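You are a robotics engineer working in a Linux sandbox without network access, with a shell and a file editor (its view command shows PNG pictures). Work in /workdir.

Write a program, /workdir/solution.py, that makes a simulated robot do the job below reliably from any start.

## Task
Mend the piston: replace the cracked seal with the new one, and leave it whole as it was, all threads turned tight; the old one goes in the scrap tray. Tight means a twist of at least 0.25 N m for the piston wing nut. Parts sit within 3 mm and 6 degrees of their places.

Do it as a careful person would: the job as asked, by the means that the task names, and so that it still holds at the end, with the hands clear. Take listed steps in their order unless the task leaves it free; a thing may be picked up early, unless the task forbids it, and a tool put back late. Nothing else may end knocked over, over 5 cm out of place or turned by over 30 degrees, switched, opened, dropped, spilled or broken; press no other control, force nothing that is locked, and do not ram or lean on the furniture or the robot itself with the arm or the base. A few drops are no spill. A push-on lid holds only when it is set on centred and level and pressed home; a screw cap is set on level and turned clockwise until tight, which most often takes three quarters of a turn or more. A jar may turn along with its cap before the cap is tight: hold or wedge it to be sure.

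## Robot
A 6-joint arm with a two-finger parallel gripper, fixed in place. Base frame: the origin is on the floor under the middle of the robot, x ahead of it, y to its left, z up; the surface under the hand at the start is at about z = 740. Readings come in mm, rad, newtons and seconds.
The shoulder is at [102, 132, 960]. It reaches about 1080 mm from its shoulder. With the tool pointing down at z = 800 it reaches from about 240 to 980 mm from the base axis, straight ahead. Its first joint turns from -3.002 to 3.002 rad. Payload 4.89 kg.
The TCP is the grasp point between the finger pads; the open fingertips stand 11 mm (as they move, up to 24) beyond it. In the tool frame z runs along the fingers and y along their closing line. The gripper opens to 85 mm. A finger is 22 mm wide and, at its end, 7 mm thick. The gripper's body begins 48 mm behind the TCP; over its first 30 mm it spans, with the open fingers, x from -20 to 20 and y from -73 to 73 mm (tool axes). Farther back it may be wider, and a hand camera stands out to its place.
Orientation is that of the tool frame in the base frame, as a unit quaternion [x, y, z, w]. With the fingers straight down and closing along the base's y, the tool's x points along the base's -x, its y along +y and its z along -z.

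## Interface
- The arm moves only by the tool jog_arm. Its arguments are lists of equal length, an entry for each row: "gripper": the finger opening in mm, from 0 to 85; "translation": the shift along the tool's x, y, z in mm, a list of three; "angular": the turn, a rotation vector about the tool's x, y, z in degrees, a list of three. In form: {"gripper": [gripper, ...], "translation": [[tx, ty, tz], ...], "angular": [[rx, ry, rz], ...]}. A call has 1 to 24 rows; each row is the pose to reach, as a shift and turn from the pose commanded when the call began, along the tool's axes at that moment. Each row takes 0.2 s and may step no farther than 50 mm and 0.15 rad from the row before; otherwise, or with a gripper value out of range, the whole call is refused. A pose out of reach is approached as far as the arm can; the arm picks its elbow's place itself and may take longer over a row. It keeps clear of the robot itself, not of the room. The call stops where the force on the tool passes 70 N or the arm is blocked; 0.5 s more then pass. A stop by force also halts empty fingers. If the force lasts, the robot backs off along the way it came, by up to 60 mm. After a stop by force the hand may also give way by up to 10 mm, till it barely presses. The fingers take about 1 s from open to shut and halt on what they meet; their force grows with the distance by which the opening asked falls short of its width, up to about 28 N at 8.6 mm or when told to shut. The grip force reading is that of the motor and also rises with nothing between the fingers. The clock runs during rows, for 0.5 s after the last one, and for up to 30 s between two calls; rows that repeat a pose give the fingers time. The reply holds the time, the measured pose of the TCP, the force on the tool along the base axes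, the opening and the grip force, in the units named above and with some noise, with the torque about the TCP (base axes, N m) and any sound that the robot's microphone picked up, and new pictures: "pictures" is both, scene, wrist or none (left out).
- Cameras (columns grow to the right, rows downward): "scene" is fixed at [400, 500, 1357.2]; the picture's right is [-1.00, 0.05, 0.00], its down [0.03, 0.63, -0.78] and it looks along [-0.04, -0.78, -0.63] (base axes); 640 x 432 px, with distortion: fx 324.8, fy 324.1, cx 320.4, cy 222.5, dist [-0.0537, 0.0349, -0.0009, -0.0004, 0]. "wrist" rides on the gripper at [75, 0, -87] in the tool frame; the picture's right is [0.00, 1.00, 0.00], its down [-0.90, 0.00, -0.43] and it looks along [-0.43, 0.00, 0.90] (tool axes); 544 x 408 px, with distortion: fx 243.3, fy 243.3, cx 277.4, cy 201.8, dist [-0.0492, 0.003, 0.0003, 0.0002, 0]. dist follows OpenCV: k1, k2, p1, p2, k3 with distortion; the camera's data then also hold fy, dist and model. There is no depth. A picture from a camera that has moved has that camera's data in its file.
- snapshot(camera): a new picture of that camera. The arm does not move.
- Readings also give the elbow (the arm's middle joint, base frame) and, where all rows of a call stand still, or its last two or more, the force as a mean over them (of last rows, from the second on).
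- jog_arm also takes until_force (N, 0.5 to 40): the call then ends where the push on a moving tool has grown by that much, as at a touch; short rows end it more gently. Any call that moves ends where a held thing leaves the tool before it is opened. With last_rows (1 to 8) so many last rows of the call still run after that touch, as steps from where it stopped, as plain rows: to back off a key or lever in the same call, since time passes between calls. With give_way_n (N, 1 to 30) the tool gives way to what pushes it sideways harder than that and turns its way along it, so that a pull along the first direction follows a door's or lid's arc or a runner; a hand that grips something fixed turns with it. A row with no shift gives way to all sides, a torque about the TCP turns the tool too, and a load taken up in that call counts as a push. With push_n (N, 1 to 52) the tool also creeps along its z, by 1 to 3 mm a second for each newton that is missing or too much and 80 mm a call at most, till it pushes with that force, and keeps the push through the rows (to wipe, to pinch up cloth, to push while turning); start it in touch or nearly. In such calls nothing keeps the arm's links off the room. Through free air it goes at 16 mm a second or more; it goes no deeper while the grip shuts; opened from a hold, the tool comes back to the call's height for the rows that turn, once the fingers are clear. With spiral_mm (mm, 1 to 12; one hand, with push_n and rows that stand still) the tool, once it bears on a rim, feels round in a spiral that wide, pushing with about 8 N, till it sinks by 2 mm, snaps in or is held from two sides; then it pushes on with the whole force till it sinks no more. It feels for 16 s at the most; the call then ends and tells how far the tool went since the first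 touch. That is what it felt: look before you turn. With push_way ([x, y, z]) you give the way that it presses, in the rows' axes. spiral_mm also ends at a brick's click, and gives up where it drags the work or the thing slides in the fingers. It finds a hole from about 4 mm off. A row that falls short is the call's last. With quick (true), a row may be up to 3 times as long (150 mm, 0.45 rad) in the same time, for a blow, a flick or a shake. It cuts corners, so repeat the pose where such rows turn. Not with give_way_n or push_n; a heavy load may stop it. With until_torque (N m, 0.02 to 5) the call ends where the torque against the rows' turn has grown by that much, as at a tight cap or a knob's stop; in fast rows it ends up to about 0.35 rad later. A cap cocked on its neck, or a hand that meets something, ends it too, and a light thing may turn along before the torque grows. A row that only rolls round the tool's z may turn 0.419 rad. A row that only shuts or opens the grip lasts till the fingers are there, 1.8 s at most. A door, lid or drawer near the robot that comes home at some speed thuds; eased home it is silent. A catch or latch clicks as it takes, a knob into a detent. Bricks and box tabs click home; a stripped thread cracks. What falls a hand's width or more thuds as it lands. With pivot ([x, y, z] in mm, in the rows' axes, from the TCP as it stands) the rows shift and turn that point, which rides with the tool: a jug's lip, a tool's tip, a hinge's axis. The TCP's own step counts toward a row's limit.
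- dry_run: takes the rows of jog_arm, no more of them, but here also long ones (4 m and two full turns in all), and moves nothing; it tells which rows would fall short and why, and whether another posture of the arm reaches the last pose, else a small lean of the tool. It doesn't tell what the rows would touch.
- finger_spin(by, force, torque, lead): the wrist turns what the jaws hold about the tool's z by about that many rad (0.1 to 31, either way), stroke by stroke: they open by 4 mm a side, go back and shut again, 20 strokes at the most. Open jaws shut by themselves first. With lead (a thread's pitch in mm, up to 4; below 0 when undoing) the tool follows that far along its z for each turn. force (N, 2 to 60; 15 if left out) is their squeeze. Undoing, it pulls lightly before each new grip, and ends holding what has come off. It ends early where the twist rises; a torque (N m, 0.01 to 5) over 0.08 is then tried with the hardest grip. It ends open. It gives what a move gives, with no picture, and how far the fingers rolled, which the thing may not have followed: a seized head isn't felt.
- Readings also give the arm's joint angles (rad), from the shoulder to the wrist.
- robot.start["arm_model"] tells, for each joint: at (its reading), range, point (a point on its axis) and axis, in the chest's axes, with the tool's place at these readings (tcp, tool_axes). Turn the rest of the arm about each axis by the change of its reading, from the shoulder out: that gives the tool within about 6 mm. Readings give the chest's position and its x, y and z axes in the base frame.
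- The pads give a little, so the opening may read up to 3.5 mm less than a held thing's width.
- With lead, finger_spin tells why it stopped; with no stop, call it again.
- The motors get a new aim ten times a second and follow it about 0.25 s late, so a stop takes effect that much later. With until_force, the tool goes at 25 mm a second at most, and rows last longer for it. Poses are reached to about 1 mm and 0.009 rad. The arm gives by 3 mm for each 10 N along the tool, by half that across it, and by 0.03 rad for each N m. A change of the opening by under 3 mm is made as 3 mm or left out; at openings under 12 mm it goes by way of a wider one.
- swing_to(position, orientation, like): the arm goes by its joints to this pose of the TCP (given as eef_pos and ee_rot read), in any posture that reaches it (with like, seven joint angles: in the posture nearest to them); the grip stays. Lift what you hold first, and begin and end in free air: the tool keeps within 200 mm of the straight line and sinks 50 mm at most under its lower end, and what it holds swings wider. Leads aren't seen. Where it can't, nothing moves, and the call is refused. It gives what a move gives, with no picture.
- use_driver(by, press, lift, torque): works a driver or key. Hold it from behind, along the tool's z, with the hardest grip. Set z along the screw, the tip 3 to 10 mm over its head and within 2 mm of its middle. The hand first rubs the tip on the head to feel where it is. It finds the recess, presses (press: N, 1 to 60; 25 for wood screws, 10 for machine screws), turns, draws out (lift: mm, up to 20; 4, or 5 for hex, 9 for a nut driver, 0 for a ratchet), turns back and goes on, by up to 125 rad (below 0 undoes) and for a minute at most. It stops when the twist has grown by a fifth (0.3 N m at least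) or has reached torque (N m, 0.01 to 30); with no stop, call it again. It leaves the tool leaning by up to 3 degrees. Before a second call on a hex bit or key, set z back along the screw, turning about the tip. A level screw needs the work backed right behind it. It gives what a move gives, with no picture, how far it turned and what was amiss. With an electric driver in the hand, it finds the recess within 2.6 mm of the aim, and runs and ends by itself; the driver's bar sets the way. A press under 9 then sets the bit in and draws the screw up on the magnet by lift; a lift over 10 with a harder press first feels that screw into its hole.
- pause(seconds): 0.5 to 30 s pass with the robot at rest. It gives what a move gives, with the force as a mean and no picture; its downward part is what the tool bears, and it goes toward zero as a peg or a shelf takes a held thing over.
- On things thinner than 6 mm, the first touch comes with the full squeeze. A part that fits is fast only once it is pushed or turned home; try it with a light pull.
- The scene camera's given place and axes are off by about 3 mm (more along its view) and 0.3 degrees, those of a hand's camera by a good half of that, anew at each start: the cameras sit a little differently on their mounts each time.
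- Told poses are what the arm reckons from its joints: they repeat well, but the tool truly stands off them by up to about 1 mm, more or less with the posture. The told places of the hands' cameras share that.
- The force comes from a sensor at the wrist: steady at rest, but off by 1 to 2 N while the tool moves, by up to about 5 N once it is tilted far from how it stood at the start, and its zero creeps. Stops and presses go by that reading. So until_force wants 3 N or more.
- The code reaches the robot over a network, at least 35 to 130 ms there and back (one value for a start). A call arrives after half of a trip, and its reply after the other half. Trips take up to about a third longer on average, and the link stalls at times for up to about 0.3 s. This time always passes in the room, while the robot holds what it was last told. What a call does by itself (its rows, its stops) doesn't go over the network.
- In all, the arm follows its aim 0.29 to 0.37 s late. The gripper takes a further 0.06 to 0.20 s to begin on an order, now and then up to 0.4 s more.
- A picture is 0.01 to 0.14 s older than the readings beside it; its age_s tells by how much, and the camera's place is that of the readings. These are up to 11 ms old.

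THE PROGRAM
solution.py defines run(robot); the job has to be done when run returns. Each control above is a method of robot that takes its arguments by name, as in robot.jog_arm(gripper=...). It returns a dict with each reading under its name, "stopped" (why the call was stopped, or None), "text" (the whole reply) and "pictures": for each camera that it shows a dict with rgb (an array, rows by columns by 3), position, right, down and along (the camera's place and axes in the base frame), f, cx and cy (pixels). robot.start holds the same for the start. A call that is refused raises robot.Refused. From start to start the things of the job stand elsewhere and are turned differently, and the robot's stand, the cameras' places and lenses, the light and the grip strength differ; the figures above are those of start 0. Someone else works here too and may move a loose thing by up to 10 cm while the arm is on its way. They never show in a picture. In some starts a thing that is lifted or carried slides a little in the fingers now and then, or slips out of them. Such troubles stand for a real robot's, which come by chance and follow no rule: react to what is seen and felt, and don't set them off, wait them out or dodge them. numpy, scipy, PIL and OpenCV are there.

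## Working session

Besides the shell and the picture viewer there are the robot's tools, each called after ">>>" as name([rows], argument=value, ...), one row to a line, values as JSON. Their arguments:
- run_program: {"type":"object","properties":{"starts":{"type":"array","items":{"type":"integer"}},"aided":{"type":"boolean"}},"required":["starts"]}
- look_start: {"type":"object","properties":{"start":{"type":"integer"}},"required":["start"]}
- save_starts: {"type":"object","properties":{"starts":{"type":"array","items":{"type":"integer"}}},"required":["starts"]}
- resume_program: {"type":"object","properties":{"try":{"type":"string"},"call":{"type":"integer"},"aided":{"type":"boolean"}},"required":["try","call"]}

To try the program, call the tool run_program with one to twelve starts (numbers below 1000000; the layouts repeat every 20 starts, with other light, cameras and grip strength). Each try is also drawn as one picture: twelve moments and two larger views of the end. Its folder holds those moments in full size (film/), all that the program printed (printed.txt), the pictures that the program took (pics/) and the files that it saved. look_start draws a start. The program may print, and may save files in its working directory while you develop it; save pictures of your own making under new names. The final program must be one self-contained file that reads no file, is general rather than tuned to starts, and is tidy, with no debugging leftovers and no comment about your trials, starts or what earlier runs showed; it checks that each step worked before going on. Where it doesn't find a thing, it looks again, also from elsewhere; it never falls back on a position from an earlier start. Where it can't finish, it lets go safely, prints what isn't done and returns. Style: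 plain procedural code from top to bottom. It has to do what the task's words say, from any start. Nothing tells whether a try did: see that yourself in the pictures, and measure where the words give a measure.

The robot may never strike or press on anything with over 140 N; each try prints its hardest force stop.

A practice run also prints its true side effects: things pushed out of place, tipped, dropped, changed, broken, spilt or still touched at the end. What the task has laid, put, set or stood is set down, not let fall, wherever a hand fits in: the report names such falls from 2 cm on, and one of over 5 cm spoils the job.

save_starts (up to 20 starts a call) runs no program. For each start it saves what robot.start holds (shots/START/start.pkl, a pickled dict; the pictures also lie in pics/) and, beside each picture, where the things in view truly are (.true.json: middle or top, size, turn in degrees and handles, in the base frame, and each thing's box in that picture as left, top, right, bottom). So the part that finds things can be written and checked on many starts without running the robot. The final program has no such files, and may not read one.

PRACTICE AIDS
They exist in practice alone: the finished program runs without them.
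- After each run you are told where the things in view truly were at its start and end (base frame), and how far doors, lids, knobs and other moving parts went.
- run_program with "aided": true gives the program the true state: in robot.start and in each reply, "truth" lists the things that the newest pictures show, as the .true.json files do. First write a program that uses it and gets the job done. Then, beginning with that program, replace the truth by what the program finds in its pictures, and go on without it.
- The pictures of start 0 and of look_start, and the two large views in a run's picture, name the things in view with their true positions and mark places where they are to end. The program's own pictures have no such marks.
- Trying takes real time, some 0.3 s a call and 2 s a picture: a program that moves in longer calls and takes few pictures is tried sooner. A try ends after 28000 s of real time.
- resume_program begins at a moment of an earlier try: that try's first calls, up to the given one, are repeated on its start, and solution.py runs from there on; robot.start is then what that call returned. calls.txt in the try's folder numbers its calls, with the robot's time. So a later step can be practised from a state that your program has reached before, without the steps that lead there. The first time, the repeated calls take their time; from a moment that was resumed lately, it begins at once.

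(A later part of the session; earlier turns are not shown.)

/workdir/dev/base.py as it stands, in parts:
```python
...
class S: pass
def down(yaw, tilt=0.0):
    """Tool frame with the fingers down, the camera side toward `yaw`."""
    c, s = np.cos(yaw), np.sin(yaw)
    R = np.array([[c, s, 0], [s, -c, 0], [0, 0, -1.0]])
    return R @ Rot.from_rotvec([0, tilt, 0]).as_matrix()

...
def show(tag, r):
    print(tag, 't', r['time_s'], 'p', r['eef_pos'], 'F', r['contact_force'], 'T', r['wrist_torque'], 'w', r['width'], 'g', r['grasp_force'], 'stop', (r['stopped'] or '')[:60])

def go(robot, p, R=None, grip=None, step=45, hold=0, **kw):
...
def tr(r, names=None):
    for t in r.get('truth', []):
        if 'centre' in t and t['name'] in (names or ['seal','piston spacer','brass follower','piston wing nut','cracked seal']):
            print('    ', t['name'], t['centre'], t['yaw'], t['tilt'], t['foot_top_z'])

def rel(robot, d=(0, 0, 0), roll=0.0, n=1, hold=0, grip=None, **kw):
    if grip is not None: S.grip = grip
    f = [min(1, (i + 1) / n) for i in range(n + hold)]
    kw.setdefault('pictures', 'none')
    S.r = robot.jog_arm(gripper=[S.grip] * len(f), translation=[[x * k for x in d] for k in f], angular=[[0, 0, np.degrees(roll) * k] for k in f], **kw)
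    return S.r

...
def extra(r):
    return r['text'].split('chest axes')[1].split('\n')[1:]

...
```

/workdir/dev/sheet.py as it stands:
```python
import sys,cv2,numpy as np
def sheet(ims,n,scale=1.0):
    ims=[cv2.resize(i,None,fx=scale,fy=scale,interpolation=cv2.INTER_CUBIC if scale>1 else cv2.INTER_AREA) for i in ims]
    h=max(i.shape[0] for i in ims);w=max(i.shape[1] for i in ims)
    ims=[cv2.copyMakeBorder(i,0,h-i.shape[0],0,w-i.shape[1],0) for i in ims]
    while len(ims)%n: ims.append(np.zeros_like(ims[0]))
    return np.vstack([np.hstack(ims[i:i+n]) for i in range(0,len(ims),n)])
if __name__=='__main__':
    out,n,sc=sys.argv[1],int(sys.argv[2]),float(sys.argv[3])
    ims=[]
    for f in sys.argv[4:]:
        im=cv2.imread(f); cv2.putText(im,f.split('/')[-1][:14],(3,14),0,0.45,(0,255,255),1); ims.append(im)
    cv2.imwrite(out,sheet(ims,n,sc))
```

>>> resume_program(try="runs/007_start0", call=178, aided=true)

```text
start 0: the program ran to its end; ended at 483 s after 95 calls; force stops 0; side effects: pp nut is still touched; picture: runs/008_start0/film.png
truly, at the start (base frame, mm): seal middle [492.0, 14.0, 747.0], turned 137.0 degrees; piston spacer middle [600.0, -150.0, 841.0], turned -90.0 degrees; seal middle [600.0, -150.0, 850.0], turned -90.0 degrees; brass follower middle [600.0, -150.0, 862.0], turned -90.0 degrees; piston wing nut middle [600.0, -150.0, 878.0], turned -90.0 degrees; cracked seal middle [600.0, -150.0, 822.0], turned -90.0 degrees; scrap top [493.0, -247.0, 744.0], turned -113.0 degrees; scrap tray middle [493.0, -247.0, 753.0], turned -113.0 degrees
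truly, at the end (base frame, mm): seal middle [600.0, -151.0, 822.0], turned 135.0 degrees; piston spacer middle [599.0, -150.0, 841.0], turned -91.0 degrees; seal middle [601.0, -149.0, 850.0], turned -91.0 degrees; brass follower middle [600.0, -149.0, 862.0], turned -90.0 degrees; piston wing nut middle [600.0, -150.0, 889.0], turned 91.0 degrees; cracked seal middle [494.0, -247.0, 751.0], turned -91.0 degrees; scrap top [493.0, -247.0, 744.0], turned -113.0 degrees; scrap tray middle [493.0, -247.0, 753.0], turned -113.0 degrees; pump piston leaflet middle [912.0, -208.0, 873.0], turned -78.0 degrees
1.2] True
spacer 2 sunk 7.9 [1. 0.] [-3.2, -0.2, 0.8] False
spacer 1.2 sunk 7.5 [1.3 0.2] [-0.6, -0.6, -1.5] False
spacer 0.6 sunk 7.8 [0.5 0. ] [-0.2, -0.4, -1.0] False
spacer 0 sunk 7.2 [ 0.7 -0.2] [0.4, -0.4, -1.1] False
home -0.6 [-0.2, -1.3, 0.6]
     seal [600.0, -151.0, 822.0] 135.0 0 [815.0, 829.0]
     piston spacer [600.0, -150.0, 841.0] -91.0 0 [829.0, 853.0]
     seal [600.0, 60.0, 747.0] -91.0 0 [740.0, 754.0]
     brass follower [600.0, -30.0, 745.0] -90.0 0 [740.0, 750.0]
     piston wing nut [690.0, -31.0, 751.0] -23.0 0 [740.0, 763.0]
     cracked seal [494.0, -247.0, 751.0] -91.0 0 [744.0, 758.0]
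grip seal t 401.4 p [599.2, 61.5, 762.2] F [0.1, -1.2, -0.5] T [0.18, 0.02, 0.01] w 55.6 g 27.8 stop 
seal 3 sunk -0.1 [2.4 0.1] [0.2, -0.8, -0.7] True
seal 2 sunk -0.2 [2.2 0.3] [0.1, -0.4, 0.3] True
seal 1.2 sunk 0.9 [ 1.5 -1. ] [0.2, -0.9, 0.3] True
seal 0.6 sunk 2.7 [ 0.2 -1.3] [-0.4, -1.3, -2.0] True
seal 0 sunk 1.6 [ 0.2 -1. ] [0.7, -1.5, 0.1] True
home 21.6 [-0.2, -0.8, -3.4]
     seal [600.0, -151.0, 822.0] 135.0 0 [815.0, 829.0]
     piston spacer [600.0, -150.0, 841.0] -91.0 0 [829.0, 853.0]
     seal [600.0, -149.0, 872.0] -91.0 4 [863.0, 881.0]
     brass follower [600.0, -30.0, 745.0] -90.0 0 [740.0, 750.0]
     piston wing nut [690.0, -31.0, 751.0] -23.0 0 [740.0, 763.0]
     cracked seal [494.0, -247.0, 751.0] -91.0 0 [744.0, 758.0]
grip follower t 437.0 p [600.1, -29.4, 764.1] F [0.8, -0.7, 0.3] T [0.1, 0.14, 0.01] w 42.0 g 27.4 stop 
follower 3 sunk 0.2 [3.3 0.7] [0.4, -0.5, -0.9] True
follower 2 sunk 2.1 [ 2.1 -0.4] [0.2, -0.9, -0.4] True
follower 1.2 sunk 3.7 [ 1.1 -0.6] [-0.8, -0.4, -1.1] True
follower 0.6 sunk 6.2 [ 0.8 -0.3] [-2.2, 0.0, 4.3] False
follower 0 sunk 6.6 [ 0.6 -0.2] [-1.6, -1.6, 3.2] False
home -1.2 [-1.7, 1.0, 14.0]
     seal [600.0, -151.0, 822.0] 135.0 0 [815.0, 829.0]
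     piston spacer [599.0, -150.0, 841.0] -91.0 0 [829.0, 853.0]
     seal [601.0, -149.0, 850.0] -91.0 0 [843.0, 857.0]
     brass follower [600.0, -149.0, 862.0] -90.0 0 [857.0, 867.0]
     piston wing nut [690.0, -31.0, 751.0] -23.0 0 [740.0, 763.0]
     cracked seal [494.0, -247.0, 751.0] -91.0 0 [744.0, 758.0]
grip nut t 473.9 p [689.1, -32.0, 765.7] F [0.1, -0.2, -0.2] T [0.05, 0.05, -0.01] w 23.5 g 27.7 stop 
on rod t 482.9 p [599.9, -150.0, 903.2] F [0.5, -0.1, -0.2] T [0.06, 0.16, 0.0] w 23.5 g 27.5 stop stopped in row 6: the force on the tool changed by as much a
903.7
     piston wing nut [600.0, -150.0, 889.0] 91.0 0 [877.0, 900.0]
```

```bash
cd /workdir; d=$(ls -d runs/* | tail -1); echo $d; head -c 1800 $d/printed.txt; tail -1 $d/calls.txt
```

```text
runs/008_start0
grip new t 321.0 p [492.0, 13.8, 761.4] F [0.1, -0.9, 0.4] T [0.15, 0.02, -0.02] w 55.2 g 27.4 stop 
new 3 sunk -0.2 [3.2 0.8] [0.4, 0.0, 0.1] True
new 2 sunk 0.3 [ 1.8 -0.3] [-0.1, -0.2, -0.4] True
new 1.2 sunk 0.8 [ 1.  -0.2] [-0.5, -0.5, -0.4] True
new 0.6 sunk 1.1 [ 0.9 -0.3] [-0.1, -0.4, 0.1] True
new 0 sunk 3.5 [0.  0.6] [-0.7, -0.5, -3.7] True
home -0.5 [-0.1, -2.3, 7.2]
     seal [600.0, -151.0, 822.0] 135.0 0 [815.0, 829.0]
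     piston spacer [690.0, 60.0, 752.0] -90.0 0 [740.0, 764.0]
     seal [600.0, 60.0, 747.0] -91.0 0 [740.0, 754.0]
     brass follower [600.0, -30.0, 745.0] -90.0 0 [740.0, 750.0]
     piston wing nut [690.0, -31.0, 751.0] -23.0 0 [740.0, 763.0]
     cracked seal [494.0, -247.0, 751.0] -91.0 0 [744.0, 758.0]
grip spacer t 359.9 p [690.8, 59.9, 763.8] F [0.2, -0.7, 1.0] T [0.15, 0.06, -0.01] w 45.6 g 27.2 stop 
spacer 3 sunk 0.4 [ 2.  -0.2] [0.0, -0.9, -1.2] True
spacer 2 sunk 7.9 [1. 0.] [-3.2, -0.2, 0.8] False
spacer 1.2 sunk 7.5 [1.3 0.2] [-0.6, -0.6, -1.5] False
spacer 0.6 sunk 7.8 [0.5 0. ] [-0.2, -0.4, -1.0] False
spacer 0 sunk 7.2 [ 0.7 -0.2] [0.4, -0.4, -1.1] False
home -0.6 [-0.2, -1.3, 0.6]
     seal [600.0, -151.0, 822.0] 135.0 0 [815.0, 829.0]
     piston spacer [600.0, -150.0, 841.0] -91.0 0 [829.0, 853.0]
     seal [600.0, 60.0, 747.0] -91.0 0 [740.0, 754.0]
     brass follower [600.0, -30.0, 745.0] -90.0 0 [740.0, 750.0]
     piston wing nut [690.0, -31.0, 751.0] -23.0 0 [740.0, 763.0]
     cracked seal [494.0, -247.0, 751.0] -91.0 0 [744.0, 758.0]
grip seal t 401.4 p [599.2, 61.5, 762.2] F [0.1, -1.2, -0.5] T [0.18, 0.02, 0.01] w 55.6 g 27.8 stop 
seal 3 sunk -0.1 [2.4 0.1] [0.2, -0.8, -0.7] True
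seal 2 sunk -0.2 [2.2 0.3] [0.1, -0.4, 0.3] True
seal 1.2 sunk 0.9 [ 1.5 -1. ] [0.2, -0.9, 0.3] True
seal 0.6 sunk 2.7 [ 0.2 -1.3]273 482.9 s jog_arm
```

```bash
cd /workdir; cat dev/base.py > solution.py; cat >> solution.py <<'E'

def run(robot):
    S.r = robot.start; S.grip = 0
    P = np.array([600, -150, 0.])
    R = down(np.pi * 1.5)
    for k in range(16):
        if k < 2:
            rel(robot, (0, 0, 2), n=1, hold=1)
        r = rel(robot, roll=np.pi, n=22, hold=2, until_torque=0.35); show('turned', r)
        z = r['eef_pos'][2]; print('  j7', r['joint angles'][6])
        if r['stopped']: break
        if k < 2:
            r = rel(robot, (0, 0, -3), n=2, hold=3, pictures='wrist'); show('pull', r); tr(r, ['piston wing nut'])
        rel(robot, grip=60, hold=1)
        rel(robot, roll=-np.pi, n=9)
        go(robot, P + [0, 0, 902.6 - 0.875 * (k + 1)], R, hold=1)
        r = rel(robot, grip=0, hold=1)
    r = robot.snapshot(camera='wrist'); tr(r, ['piston wing nut'])
    for j in range(12):
        r = rel(robot, roll=0.03, hold=3); show(' t', r); print('  j7', r['joint angles'][6])
        if abs(r['wrist_torque'][2]) > 0.6: break
    r = rel(robot, grip=60, hold=1, pictures='wrist'); tr(r)
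    go(robot, P + [0, 0, 960], None)
E
```

```text
(no output)
```

>>> resume_program(try="runs/008_start0", call=273, aided=true)

```text
start 0: the program ran to its end; ended at 680 s after 80 calls; force stops 0; side effects: none; picture: runs/009_start0/film.png
truly, at the start (base frame, mm): seal middle [492.0, 14.0, 747.0], turned 137.0 degrees; piston spacer middle [600.0, -150.0, 841.0], turned -90.0 degrees; seal middle [600.0, -150.0, 850.0], turned -90.0 degrees; brass follower middle [600.0, -150.0, 862.0], turned -90.0 degrees; piston wing nut middle [600.0, -150.0, 878.0], turned -90.0 degrees; cracked seal middle [600.0, -150.0, 822.0], turned -90.0 degrees; scrap top [493.0, -247.0, 744.0], turned -113.0 degrees; scrap tray middle [493.0, -247.0, 753.0], turned -113.0 degrees
truly, at the end (base frame, mm): seal middle [600.0, -151.0, 822.0], turned 135.0 degrees; piston spacer middle [599.0, -150.0, 841.0], turned -91.0 degrees; seal middle [601.0, -149.0, 850.0], turned -91.0 degrees; brass follower middle [600.0, -149.0, 862.0], turned -90.0 degrees; piston wing nut middle [600.0, -150.0, 878.0], turned 90.0 degrees; cracked seal middle [494.0, -247.0, 751.0], turned -91.0 degrees; scrap top [493.0, -247.0, 744.0], turned -113.0 degrees; scrap tray middle [493.0, -247.0, 753.0], turned -113.0 degrees; pump piston leaflet middle [912.0, -208.0, 873.0], turned -78.0 degrees
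op 
  j7 1.063
turned t 594.5 p [599.7, -150.3, 895.2] F [0.8, -3.7, -0.2] T [0.07, -0.03, 0.06] w 23.5 g 28.0 stop 
  j7 1.068
turned t 607.3 p [599.6, -149.4, 894.1] F [0.1, 1.5, -0.5] T [0.19, -0.06, 0.04] w 23.5 g 28.0 stop 
  j7 1.058
turned t 621.3 p [599.9, -149.9, 893.8] F [0.4, -1.4, -3.0] T [0.17, 0.08, -0.02] w 23.5 g 27.5 stop 
  j7 1.056
turned t 635.9 p [599.7, -150.0, 892.8] F [-0.2, -1.2, -3.0] T [0.16, 0.0, -0.02] w 23.5 g 27.9 stop 
  j7 1.058
turned t 649.9 p [599.7, -149.9, 892.2] F [-0.1, -0.4, -0.4] T [0.02, 0.02, -0.02] w 23.1 g 27.7 stop 
  j7 1.066
turned t 658.7 p [599.8, -149.9, 892.6] F [0.3, -0.4, -0.6] T [0.05, 0.08, 0.03] w 22.5 g 27.5 stop stopped in row 5: the torque grew by the amount asked; the c
  j7 -1.728
     piston wing nut [600.0, -150.0, 878.0] 94.0 0 [867.0, 890.0]
 t t 660.4 p [599.9, -149.8, 892.6] F [1.4, -0.6, -0.3] T [0.16, 0.17, 0.33] w 22.5 g 28.4 stop 
  j7 -1.712
 t t 662.0 p [599.9, -149.7, 892.6] F [0.7, -0.3, -0.6] T [0.0, -0.06, 0.31] w 22.5 g 27.8 stop 
  j7 -1.681
 t t 663.5 p [599.9, -149.7, 892.5] F [-0.7, 0.2, 0.9] T [0.02, 0.0, 0.31] w 22.9 g 28.4 stop 
  j7 -1.653
 t t 665.1 p [600.0, -149.6, 892.5] F [0.2, -0.5, -0.4] T [0.0, -0.1, 0.24] w 22.9 g 27.8 stop 
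  j7 -1.616
 t t 666.6 p [600.0, -149.6, 892.5] F [-1.4, -0.4, 1.0] T [0.15, -0.05, 0.32] w 23.1 g 27.7 stop 
  j7 -1.588
 t t 668.2 p [600.0, -149.6, 892.5] F [-0.9, 0.4, 1.1] T [0.09, 0.06, 0.29] w 23.1 g 27.8 stop 
  j7 -1.559
 t t 669.7 p [600.0, -149.6, 892.4] F [0.7, -0.7, 0.1] T [0.15, 0.12, 0.22] w 23.1 g 27.6 stop 
  j7 -1.531
 t t 671.3 p [600.1, -149.6, 892.4] F [0.2, -0.5, -0.8] T [-0.02, -0.1, 0.16] w 23.5 g 28.3 stop 
  j7 -1.499
 t t 672.8 p [599.9, -149.8, 892.4] F [0.2, -1.6, -0.2] T [0.15, 0.06, 0.24] w 23.5 g 27.9 stop 
  j7 -1.468
 t t 674.4 p [599.8, -149.9, 892.4] F [-1.1, -0.9, -0.4] T [-0.1, -0.12, 0.31] w 23.5 g 27.9 stop 
  j7 -1.443
 t t 676.0 p [599.8, -149.9, 892.4] F [-1.2, 0.0, 1.6] T [0.17, 0.18, 0.49] w 23.5 g 27.9 stop 
  j7 -1.415
 t t 677.5 p [599.8, -149.9, 892.4] F [0.7, -0.7, -0.5] T [-0.21, -0.08, 0.41] w 23.5 g 27.8 stop 
  j7 -1.384
     seal [600.0, -151.0, 822.0] 135.0 0 [815.0, 829.0]
     piston spacer [599.0, -150.0, 841.0] -91.0 0 [829.0, 853.0]
     seal [601.0, -149.0, 850.0] -91.0 0 [843.0, 857.0]
     brass follower [600.0, -149.0, 862.0] -90.0 0 [857.0, 867.0]
     piston wing nut [600.0, -150.0, 878.0] 90.0 0 [867.0, 890.0]
     cracked seal [494.0, -247.0, 751.0] -91.0 0 [744.0, 758.0]
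```

```bash
cd /workdir; d=$(ls -d runs/* | tail -1); echo $d; head -c 2500 $d/printed.txt
```

```text
runs/009_start0
turned t 489.6 p [599.9, -149.9, 902.5] F [0.0, 0.0, 3.0] T [0.05, 0.04, 0.03] w 23.5 g 28.2 stop 
  j7 1.056
pull t 491.4 p [599.9, -149.9, 902.5] F [0.1, -0.1, -6.0] T [0.02, 0.02, -0.05] w 23.5 g 27.8 stop 
     piston wing nut [600.0, -150.0, 888.0] -89.0 0 [877.0, 900.0]
turned t 506.0 p [599.5, -149.9, 900.7] F [-2.7, -0.8, 2.5] T [0.27, 0.3, 0.03] w 23.5 g 28.2 stop 
  j7 1.052
pull t 507.8 p [599.5, -149.9, 900.7] F [-2.1, -1.7, -0.4] T [0.25, 0.26, 0.01] w 23.5 g 27.4 stop 
     piston wing nut [600.0, -150.0, 887.0] 91.0 0 [876.0, 899.0]
turned t 521.7 p [599.7, -150.2, 899.9] F [0.1, -0.4, 0.1] T [0.09, 0.04, 0.03] w 23.5 g 27.8 stop 
  j7 1.058
turned t 536.5 p [599.7, -150.0, 899.3] F [0.5, -3.7, -2.5] T [0.1, 0.07, 0.03] w 23.5 g 27.7 stop 
  j7 1.056
turned t 551.2 p [599.8, -149.6, 898.4] F [0.3, -0.7, 0.0] T [0.15, 0.03, 0.01] w 23.5 g 27.7 stop 
  j7 1.054
turned t 566.0 p [599.4, -150.0, 897.4] F [0.9, -1.3, 0.2] T [0.19, 0.14, -0.01] w 23.5 g 28.1 stop 
  j7 1.063
turned t 580.8 p [599.7, -149.9, 896.2] F [0.2, -0.9, -2.1] T [0.13, 0.02, 0.01] w 23.5 g 28.1 stop 
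  j7 1.063
turned t 594.5 p [599.7, -150.3, 895.2] F [0.8, -3.7, -0.2] T [0.07, -0.03, 0.06] w 23.5 g 28.0 stop 
  j7 1.068
turned t 607.3 p [599.6, -149.4, 894.1] F [0.1, 1.5, -0.5] T [0.19, -0.06, 0.04] w 23.5 g 28.0 stop 
  j7 1.058
turned t 621.3 p [599.9, -149.9, 893.8] F [0.4, -1.4, -3.0] T [0.17, 0.08, -0.02] w 23.5 g 27.5 stop 
  j7 1.056
turned t 635.9 p [599.7, -150.0, 892.8] F [-0.2, -1.2, -3.0] T [0.16, 0.0, -0.02] w 23.5 g 27.9 stop 
  j7 1.058
turned t 649.9 p [599.7, -149.9, 892.2] F [-0.1, -0.4, -0.4] T [0.02, 0.02, -0.02] w 23.1 g 27.7 stop 
  j7 1.066
turned t 658.7 p [599.8, -149.9, 892.6] F [0.3, -0.4, -0.6] T [0.05, 0.08, 0.03] w 22.5 g 27.5 stop stopped in row 5: the torque grew by the amount asked; the c
  j7 -1.728
     piston wing nut [600.0, -150.0, 878.0] 94.0 0 [867.0, 890.0]
 t t 660.4 p [599.9, -149.8, 892.6] F [1.4, -0.6, -0.3] T [0.16, 0.17, 0.33] w 22.5 g 28.4 stop 
  j7 -1.712
 t t 662.0 p [599.9, -149.7, 892.6] F [0.7, -0.3, -0.6] T [0.0, -0.06, 0.31] w 22.5 g 27.8 stop 
  j7 -1.681
 t t 663.5 p [599.9, -149.7, 892.5] F [-0.7, 0.2, 0.9] T [0.02, 0.0, 0.31] w 22.9 g 28.4 stop 
  j7 -1.653
 t t 665.1 p [600.0, -149.6, 892.5] F [0.2, -0.5, -0.4] T [0.0, -0.1, 0.24] w 22.9 g 27.8 stop 
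  j7 -1.616
 t t 666.6 p [600.0, -149.6, 892.5] F [-1.4, -0.4, 1.0] T [0.15, -0.05, 0.32] w 23.1 g 27.7 stop 
  j7 -1.588
 t t 668.2 p [600.0, -149.6, 892.5] F [-0.
```

```bash
cd /workdir; tail -4 runs/009_start0/calls.txt; cat dev/base.py > solution.py; cat >> solution.py <<'E'

def run(robot):
    S.r = robot.start; S.grip = 0
    for j in range(22):
        r = rel(robot, roll=0.04, hold=3, pictures='wrist' if j % 3 == 0 else 'none')
        q = robot.pause(seconds=1.0)
        print(j, r['joint angles'][6], r['wrist_torque'][2], q['wrist_torque'][2], r['width'], r['grasp_force'], [t['yaw'] for t in r.get('truth', []) if t['name'] == 'piston wing nut'], extra(r), extra(q) if j == 0 else '')
        if abs(q['wrist_torque'][2]) > 1.0: break
    r = rel(robot, grip=60, hold=1, pictures='wrist'); tr(r, ['piston wing nut'])
    go(robot, [600, -150, 960], None)
E
```

```text
350 676.0 s jog_arm
351 677.5 s jog_arm
352 679.3 s jog_arm
353 680.4 s jog_arm
```

>>> resume_program(try="runs/009_start0", call=351, aided=true)

```text
start 0: the program ran to its end; ended at 709 s after 20 calls; force stops 0; side effects: none; picture: runs/010_start0/film.png
truly, at the start (base frame, mm): seal middle [492.0, 14.0, 747.0], turned 137.0 degrees; piston spacer middle [600.0, -150.0, 841.0], turned -90.0 degrees; seal middle [600.0, -150.0, 850.0], turned -90.0 degrees; brass follower middle [600.0, -150.0, 862.0], turned -90.0 degrees; piston wing nut middle [600.0, -150.0, 878.0], turned -90.0 degrees; cracked seal middle [600.0, -150.0, 822.0], turned -90.0 degrees; scrap top [493.0, -247.0, 744.0], turned -113.0 degrees; scrap tray middle [493.0, -247.0, 753.0], turned -113.0 degrees
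truly, at the end (base frame, mm): seal middle [600.0, -151.0, 822.0], turned 135.0 degrees; piston spacer middle [599.0, -150.0, 841.0], turned -91.0 degrees; seal middle [601.0, -149.0, 850.0], turned -91.0 degrees; brass follower middle [600.0, -149.0, 862.0], turned -91.0 degrees; piston wing nut middle [600.0, -150.0, 878.0], turned 73.0 degrees; cracked seal middle [494.0, -247.0, 751.0], turned -91.0 degrees; scrap top [493.0, -247.0, 744.0], turned -113.0 degrees; scrap tray middle [493.0, -247.0, 753.0], turned -113.0 degrees; pump piston leaflet middle [912.0, -208.0, 873.0], turned -78.0 degrees
0 -1.351 0.46 0.45 23.5 28.0 [89.0] [] []
1 -1.312 0.55 0.53 23.9 27.7 [87.0] [] 
2 -1.274 0.69 0.78 23.9 27.9 [85.0] [] 
3 -1.236 0.73 0.72 23.9 28.4 [83.0] [] 
4 -1.197 0.85 0.83 24.4 28.2 [81.0] [] 
5 -1.161 0.99 0.92 24.4 27.5 [79.0] [] 
6 -1.126 1.03 0.95 24.4 27.4 [77.0] [] 
7 -1.086 1.15 0.97 24.4 28.2 [75.0] [] 
8 -1.051 1.32 1.14 24.8 27.6 [74.0] [] 
     piston wing nut [600.0, -150.0, 878.0] 73.0 0 [867.0, 890.0]
```

```bash
cd /workdir; cat dev/base.py > solution.py; cat >> solution.py <<'E'

def run(robot):
    S.r = robot.start; S.grip = 0
    P = np.array([600, -150, 0.])
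    R = down(np.pi)
    zt = 878 - 10 + 21.4
    def st(r): return [(t['centre'], t['tilt']) for t in r['truth'] if t['name'] == 'seal' and t['centre'][2] > 800]
    for mode in ('plain', 'spiral'):
      for off in ((0.8, 0), (0, 1.2), (-1.5, 0), (0, -1.5), (2.2, 0), (2, 2)):
        go(robot, P + [off[0], off[1] - 0.2, zt + 8], R, hold=1)
        if mode == 'plain':
            r = rel(robot, (0, 0, 18), n=9, hold=2, until_force=22, pictures='wrist')
        else:
            r = rel(robot, (0, 0, 12), n=6, until_force=4)
            r = rel(robot, n=2, push_n=12, spiral_mm=4, pictures='wrist')
        print(mode, off, 'sunk', round(zt - r['eef_pos'][2], 1), np.round(np.array(r['eef_pos'][:2]) - P[:2], 1), r['contact_force'], r['time_s'], st(r), (r['stopped'] or '')[:150], extra(r))
        go(robot, [*r['eef_pos'][:2], zt + 10], R, step=5)
    go(robot, [560, -60, 980], down(np.pi), pictures='scene')
    go(robot, [450, 250, 1150], down(np.pi), pictures='scene')
    go(robot, [450, 250, 1150], down(np.pi / 2), pictures='scene')
E
```

```text
(no output)
```

>>> resume_program(try="runs/008_start0", call=183, aided=true)

```text
start 0: the program ran to its end; ended at 466 s after 45 calls; force stops 0; side effects: pp leather0 is still touched; picture: runs/011_start0/film.png
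truly, at the start (base frame, mm): seal middle [492.0, 14.0, 747.0], turned 137.0 degrees; piston spacer middle [600.0, -150.0, 841.0], turned -90.0 degrees; seal middle [600.0, -150.0, 850.0], turned -90.0 degrees; brass follower middle [600.0, -150.0, 862.0], turned -90.0 degrees; piston wing nut middle [600.0, -150.0, 878.0], turned -90.0 degrees; cracked seal middle [600.0, -150.0, 822.0], turned -90.0 degrees; scrap top [493.0, -247.0, 744.0], turned -113.0 degrees; scrap tray middle [493.0, -247.0, 753.0], turned -113.0 degrees
truly, at the end (base frame, mm): seal middle [450.0, 252.0, 1139.0], turned 40.0 degrees; piston spacer middle [690.0, 60.0, 752.0], turned -90.0 degrees; seal middle [600.0, 60.0, 747.0], turned -91.0 degrees; brass follower middle [600.0, -30.0, 745.0], turned -90.0 degrees; piston wing nut middle [690.0, -31.0, 751.0], turned -23.0 degrees; cracked seal middle [494.0, -247.0, 751.0], turned -91.0 degrees; scrap top [493.0, -247.0, 744.0], turned -113.0 degrees
plain (0.8, 0) sunk 8.7 [1.  0.2] [0.4, -0.5, 3.1] 328.6 [([601.0, -150.0, 867.0], 2)]  []
plain (0, 1.2) sunk 8.2 [0.2 0.7] [-0.4, -3.1, 3.5] 334.2 [([600.0, -149.0, 868.0], 3)]  []
plain (-1.5, 0) sunk 8.1 [-1.  0.] [3.6, 0.0, 4.1] 339.9 [([599.0, -150.0, 868.0], 5)]  []
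plain (0, -1.5) sunk 8.1 [-0.3 -0.8] [0.6, -0.3, 3.6] 345.6 [([600.0, -151.0, 868.0], 6)]  []
plain (2.2, 0) sunk 4.0 [ 1.4 -0.5] [-3.2, 1.1, 14.0] 351.2 [([601.0, -150.0, 873.0], 13)]  []
plain (2, 2) sunk 4.1 [1.9 0.4] [-3.4, -1.7, 13.8] 356.7 [([601.0, -150.0, 874.0], 13)]  []
spiral (0.8, 0) sunk 55.6 [ 1.  -0.2] [2.0, 0.7, 8.3] 370.7 [([599.0, -150.0, 823.0], 2)]  []
spiral (0, 1.2) sunk 56.4 [1.5 0.4] [0.7, 0.7, 11.2] 386.5 [([600.0, -149.0, 822.0], 1)]  []
spiral (-1.5, 0) sunk 56.0 [ 1.3 -0.6] [-2.3, 1.0, 12.2] 403.8 [([600.0, -150.0, 823.0], 2)]  []
spiral (0, -1.5) sunk 55.8 [ 1.  -0.3] [-1.9, -0.4, 10.0] 419.8 [([599.0, -150.0, 823.0], 3)]  []
spiral (2.2, 0) sunk 50.9 [1.5 0.5] [0.0, -0.7, 3.1] 439.4 [([600.0, -149.0, 828.0], 2)]  []
spiral (2, 2) sunk 56.3 [ 1.7 -0.1] [-2.2, -2.5, 11.5] 455.2 [([600.0, -150.0, 823.0], 2)]  []
```

```bash
cd /workdir; d=$(ls -d runs/* | tail -1); echo $d; head -c 1500 $d/printed.txt; grep -h -o 'stopped in row [0-9]*: the held.*' runs/006_start0/printed.txt | head -1; python3 dev/sheet.py v.png 2 1.4 $(ls $d/pics/*_scene.png | tail -2)
```

```text
runs/011_start0
plain (0.8, 0) sunk 8.7 [1.  0.2] [0.4, -0.5, 3.1] 328.6 [([601.0, -150.0, 867.0], 2)]  []
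plain (0, 1.2) sunk 8.2 [0.2 0.7] [-0.4, -3.1, 3.5] 334.2 [([600.0, -149.0, 868.0], 3)]  []
plain (-1.5, 0) sunk 8.1 [-1.  0.] [3.6, 0.0, 4.1] 339.9 [([599.0, -150.0, 868.0], 5)]  []
plain (0, -1.5) sunk 8.1 [-0.3 -0.8] [0.6, -0.3, 3.6] 345.6 [([600.0, -151.0, 868.0], 6)]  []
plain (2.2, 0) sunk 4.0 [ 1.4 -0.5] [-3.2, 1.1, 14.0] 351.2 [([601.0, -150.0, 873.0], 13)]  []
plain (2, 2) sunk 4.1 [1.9 0.4] [-3.4, -1.7, 13.8] 356.7 [([601.0, -150.0, 874.0], 13)]  []
spiral (0.8, 0) sunk 55.6 [ 1.  -0.2] [2.0, 0.7, 8.3] 370.7 [([599.0, -150.0, 823.0], 2)]  []
spiral (0, 1.2) sunk 56.4 [1.5 0.4] [0.7, 0.7, 11.2] 386.5 [([600.0, -149.0, 822.0], 1)]  []
spiral (-1.5, 0) sunk 56.0 [ 1.3 -0.6] [-2.3, 1.0, 12.2] 403.8 [([600.0, -150.0, 823.0], 2)]  []
spiral (0, -1.5) sunk 55.8 [ 1.  -0.3] [-1.9, -0.4, 10.0] 419.8 [([599.0, -150.0, 823.0], 3)]  []
spiral (2.2, 0) sunk 50.9 [1.5 0.5] [0.0, -0.7, 3.1] 439.4 [([600.0, -149.0, 828.0], 2)]  []
spiral (2, 2) sunk 56.3 [ 1.7 -0.1] [-2.2, -2.5, 11.5] 455.2 [([600.0, -150.0, 823.0], 2)]  []
stopped in row 5: the held thing left the tool; the commanded pose is now the measured one
```

View /workdir/v.png

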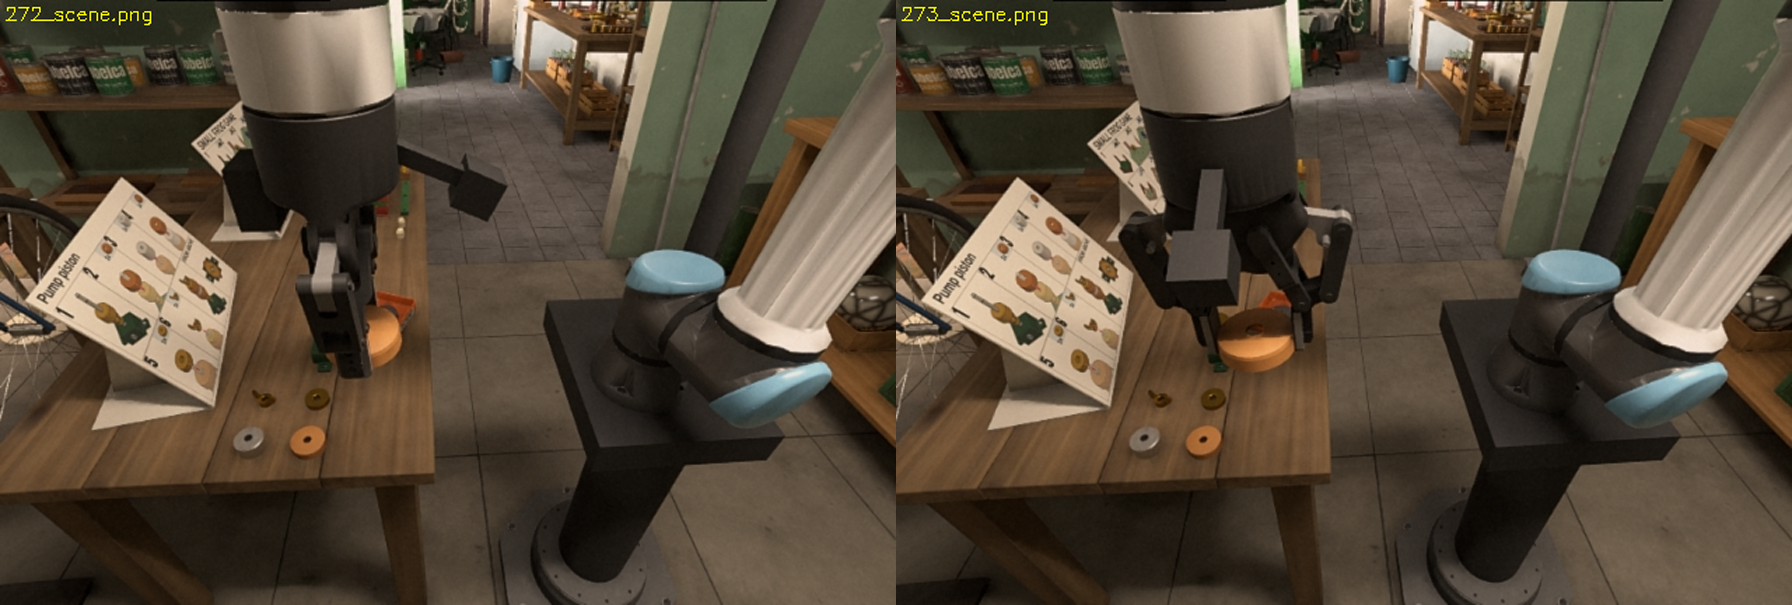

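```bash
cd /workdir; cat > dev/cam.py <<'E'
import json,cv2,numpy as np
def load(path):
    p=json.load(open(path[:-4]+'.json')); p['rgb']=cv2.imread(path)[...,::-1].copy()
    for k in ('position','right','down','along','dist'): p[k]=np.array(p[k],float)
    return p
def project(pic,pts):
    q=(np.asarray(pts,float)-pic['position'])@np.array([pic['right'],pic['down'],pic['along']]).T
    x,y=q[...,0]/q[...,2],q[...,1]/q[...,2]; k1,k2,p1,p2,k3=pic['dist']; r=x*x+y*y; g=1+r*(k1+r*(k2+r*k3))
    return np.stack([pic['f']*(x*g+2*p1*x*y+p2*(r+2*x*x))+pic['cx'],pic['fy']*(y*g+p1*(r+2*y*y)+2*p2*x*y)+pic['cy']],-1)
E
python3 - <<'E'
import sys; sys.path.insert(0,'dev')
from cam import *; from base import down
import itertools
out=[]
for f,yaw in (('272',np.pi),('273',np.pi/2)):
    p=load(f'runs/011_start0/pics/{f}_scene.png'); R=down(yaw); T=np.array([450,250,1150.])
    im=cv2.resize(p['rgb'][...,::-1],None,fx=3,fy=3,interpolation=cv2.INTER_CUBIC); im=(255*(im/255.)**0.6).astype(np.uint8)
    def line(a,b,c):
        u=project(p,np.array([a,b])@R.T+T)*3+1; cv2.line(im,tuple(u[0].astype(int)),tuple(u[1].astype(int)),c,1)
    def box(lo,hi,c):
        V=list(itertools.product(*zip(lo,hi)))
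        for a,b in itertools.combinations(V,2):
            if sum(x!=y for x,y in zip(a,b))==1: line(a,b,c)
    box((-20,-73,-78),(20,73,-48),(0,255,0)); box((-62,-20,-125),(-38,20,-80),(0,0,255)); box((62,-16,-112),(98,16,-80),(255,255,0))
    box((-11,28,-20),(11,42,19),(0,255,255))
    for z in (-90,-140,-185):
        t=np.linspace(0,6.3,40); P=np.c_[42*np.cos(t),42*np.sin(t),0*t+z]
        for a,b in zip(P[:-1],P[1:]): line(a,b,(255,0,255))
    out.append(im[0:870,380:1200])
cv2.imwrite('v.png',np.hstack(out))
E
```

```text
(no output)
```

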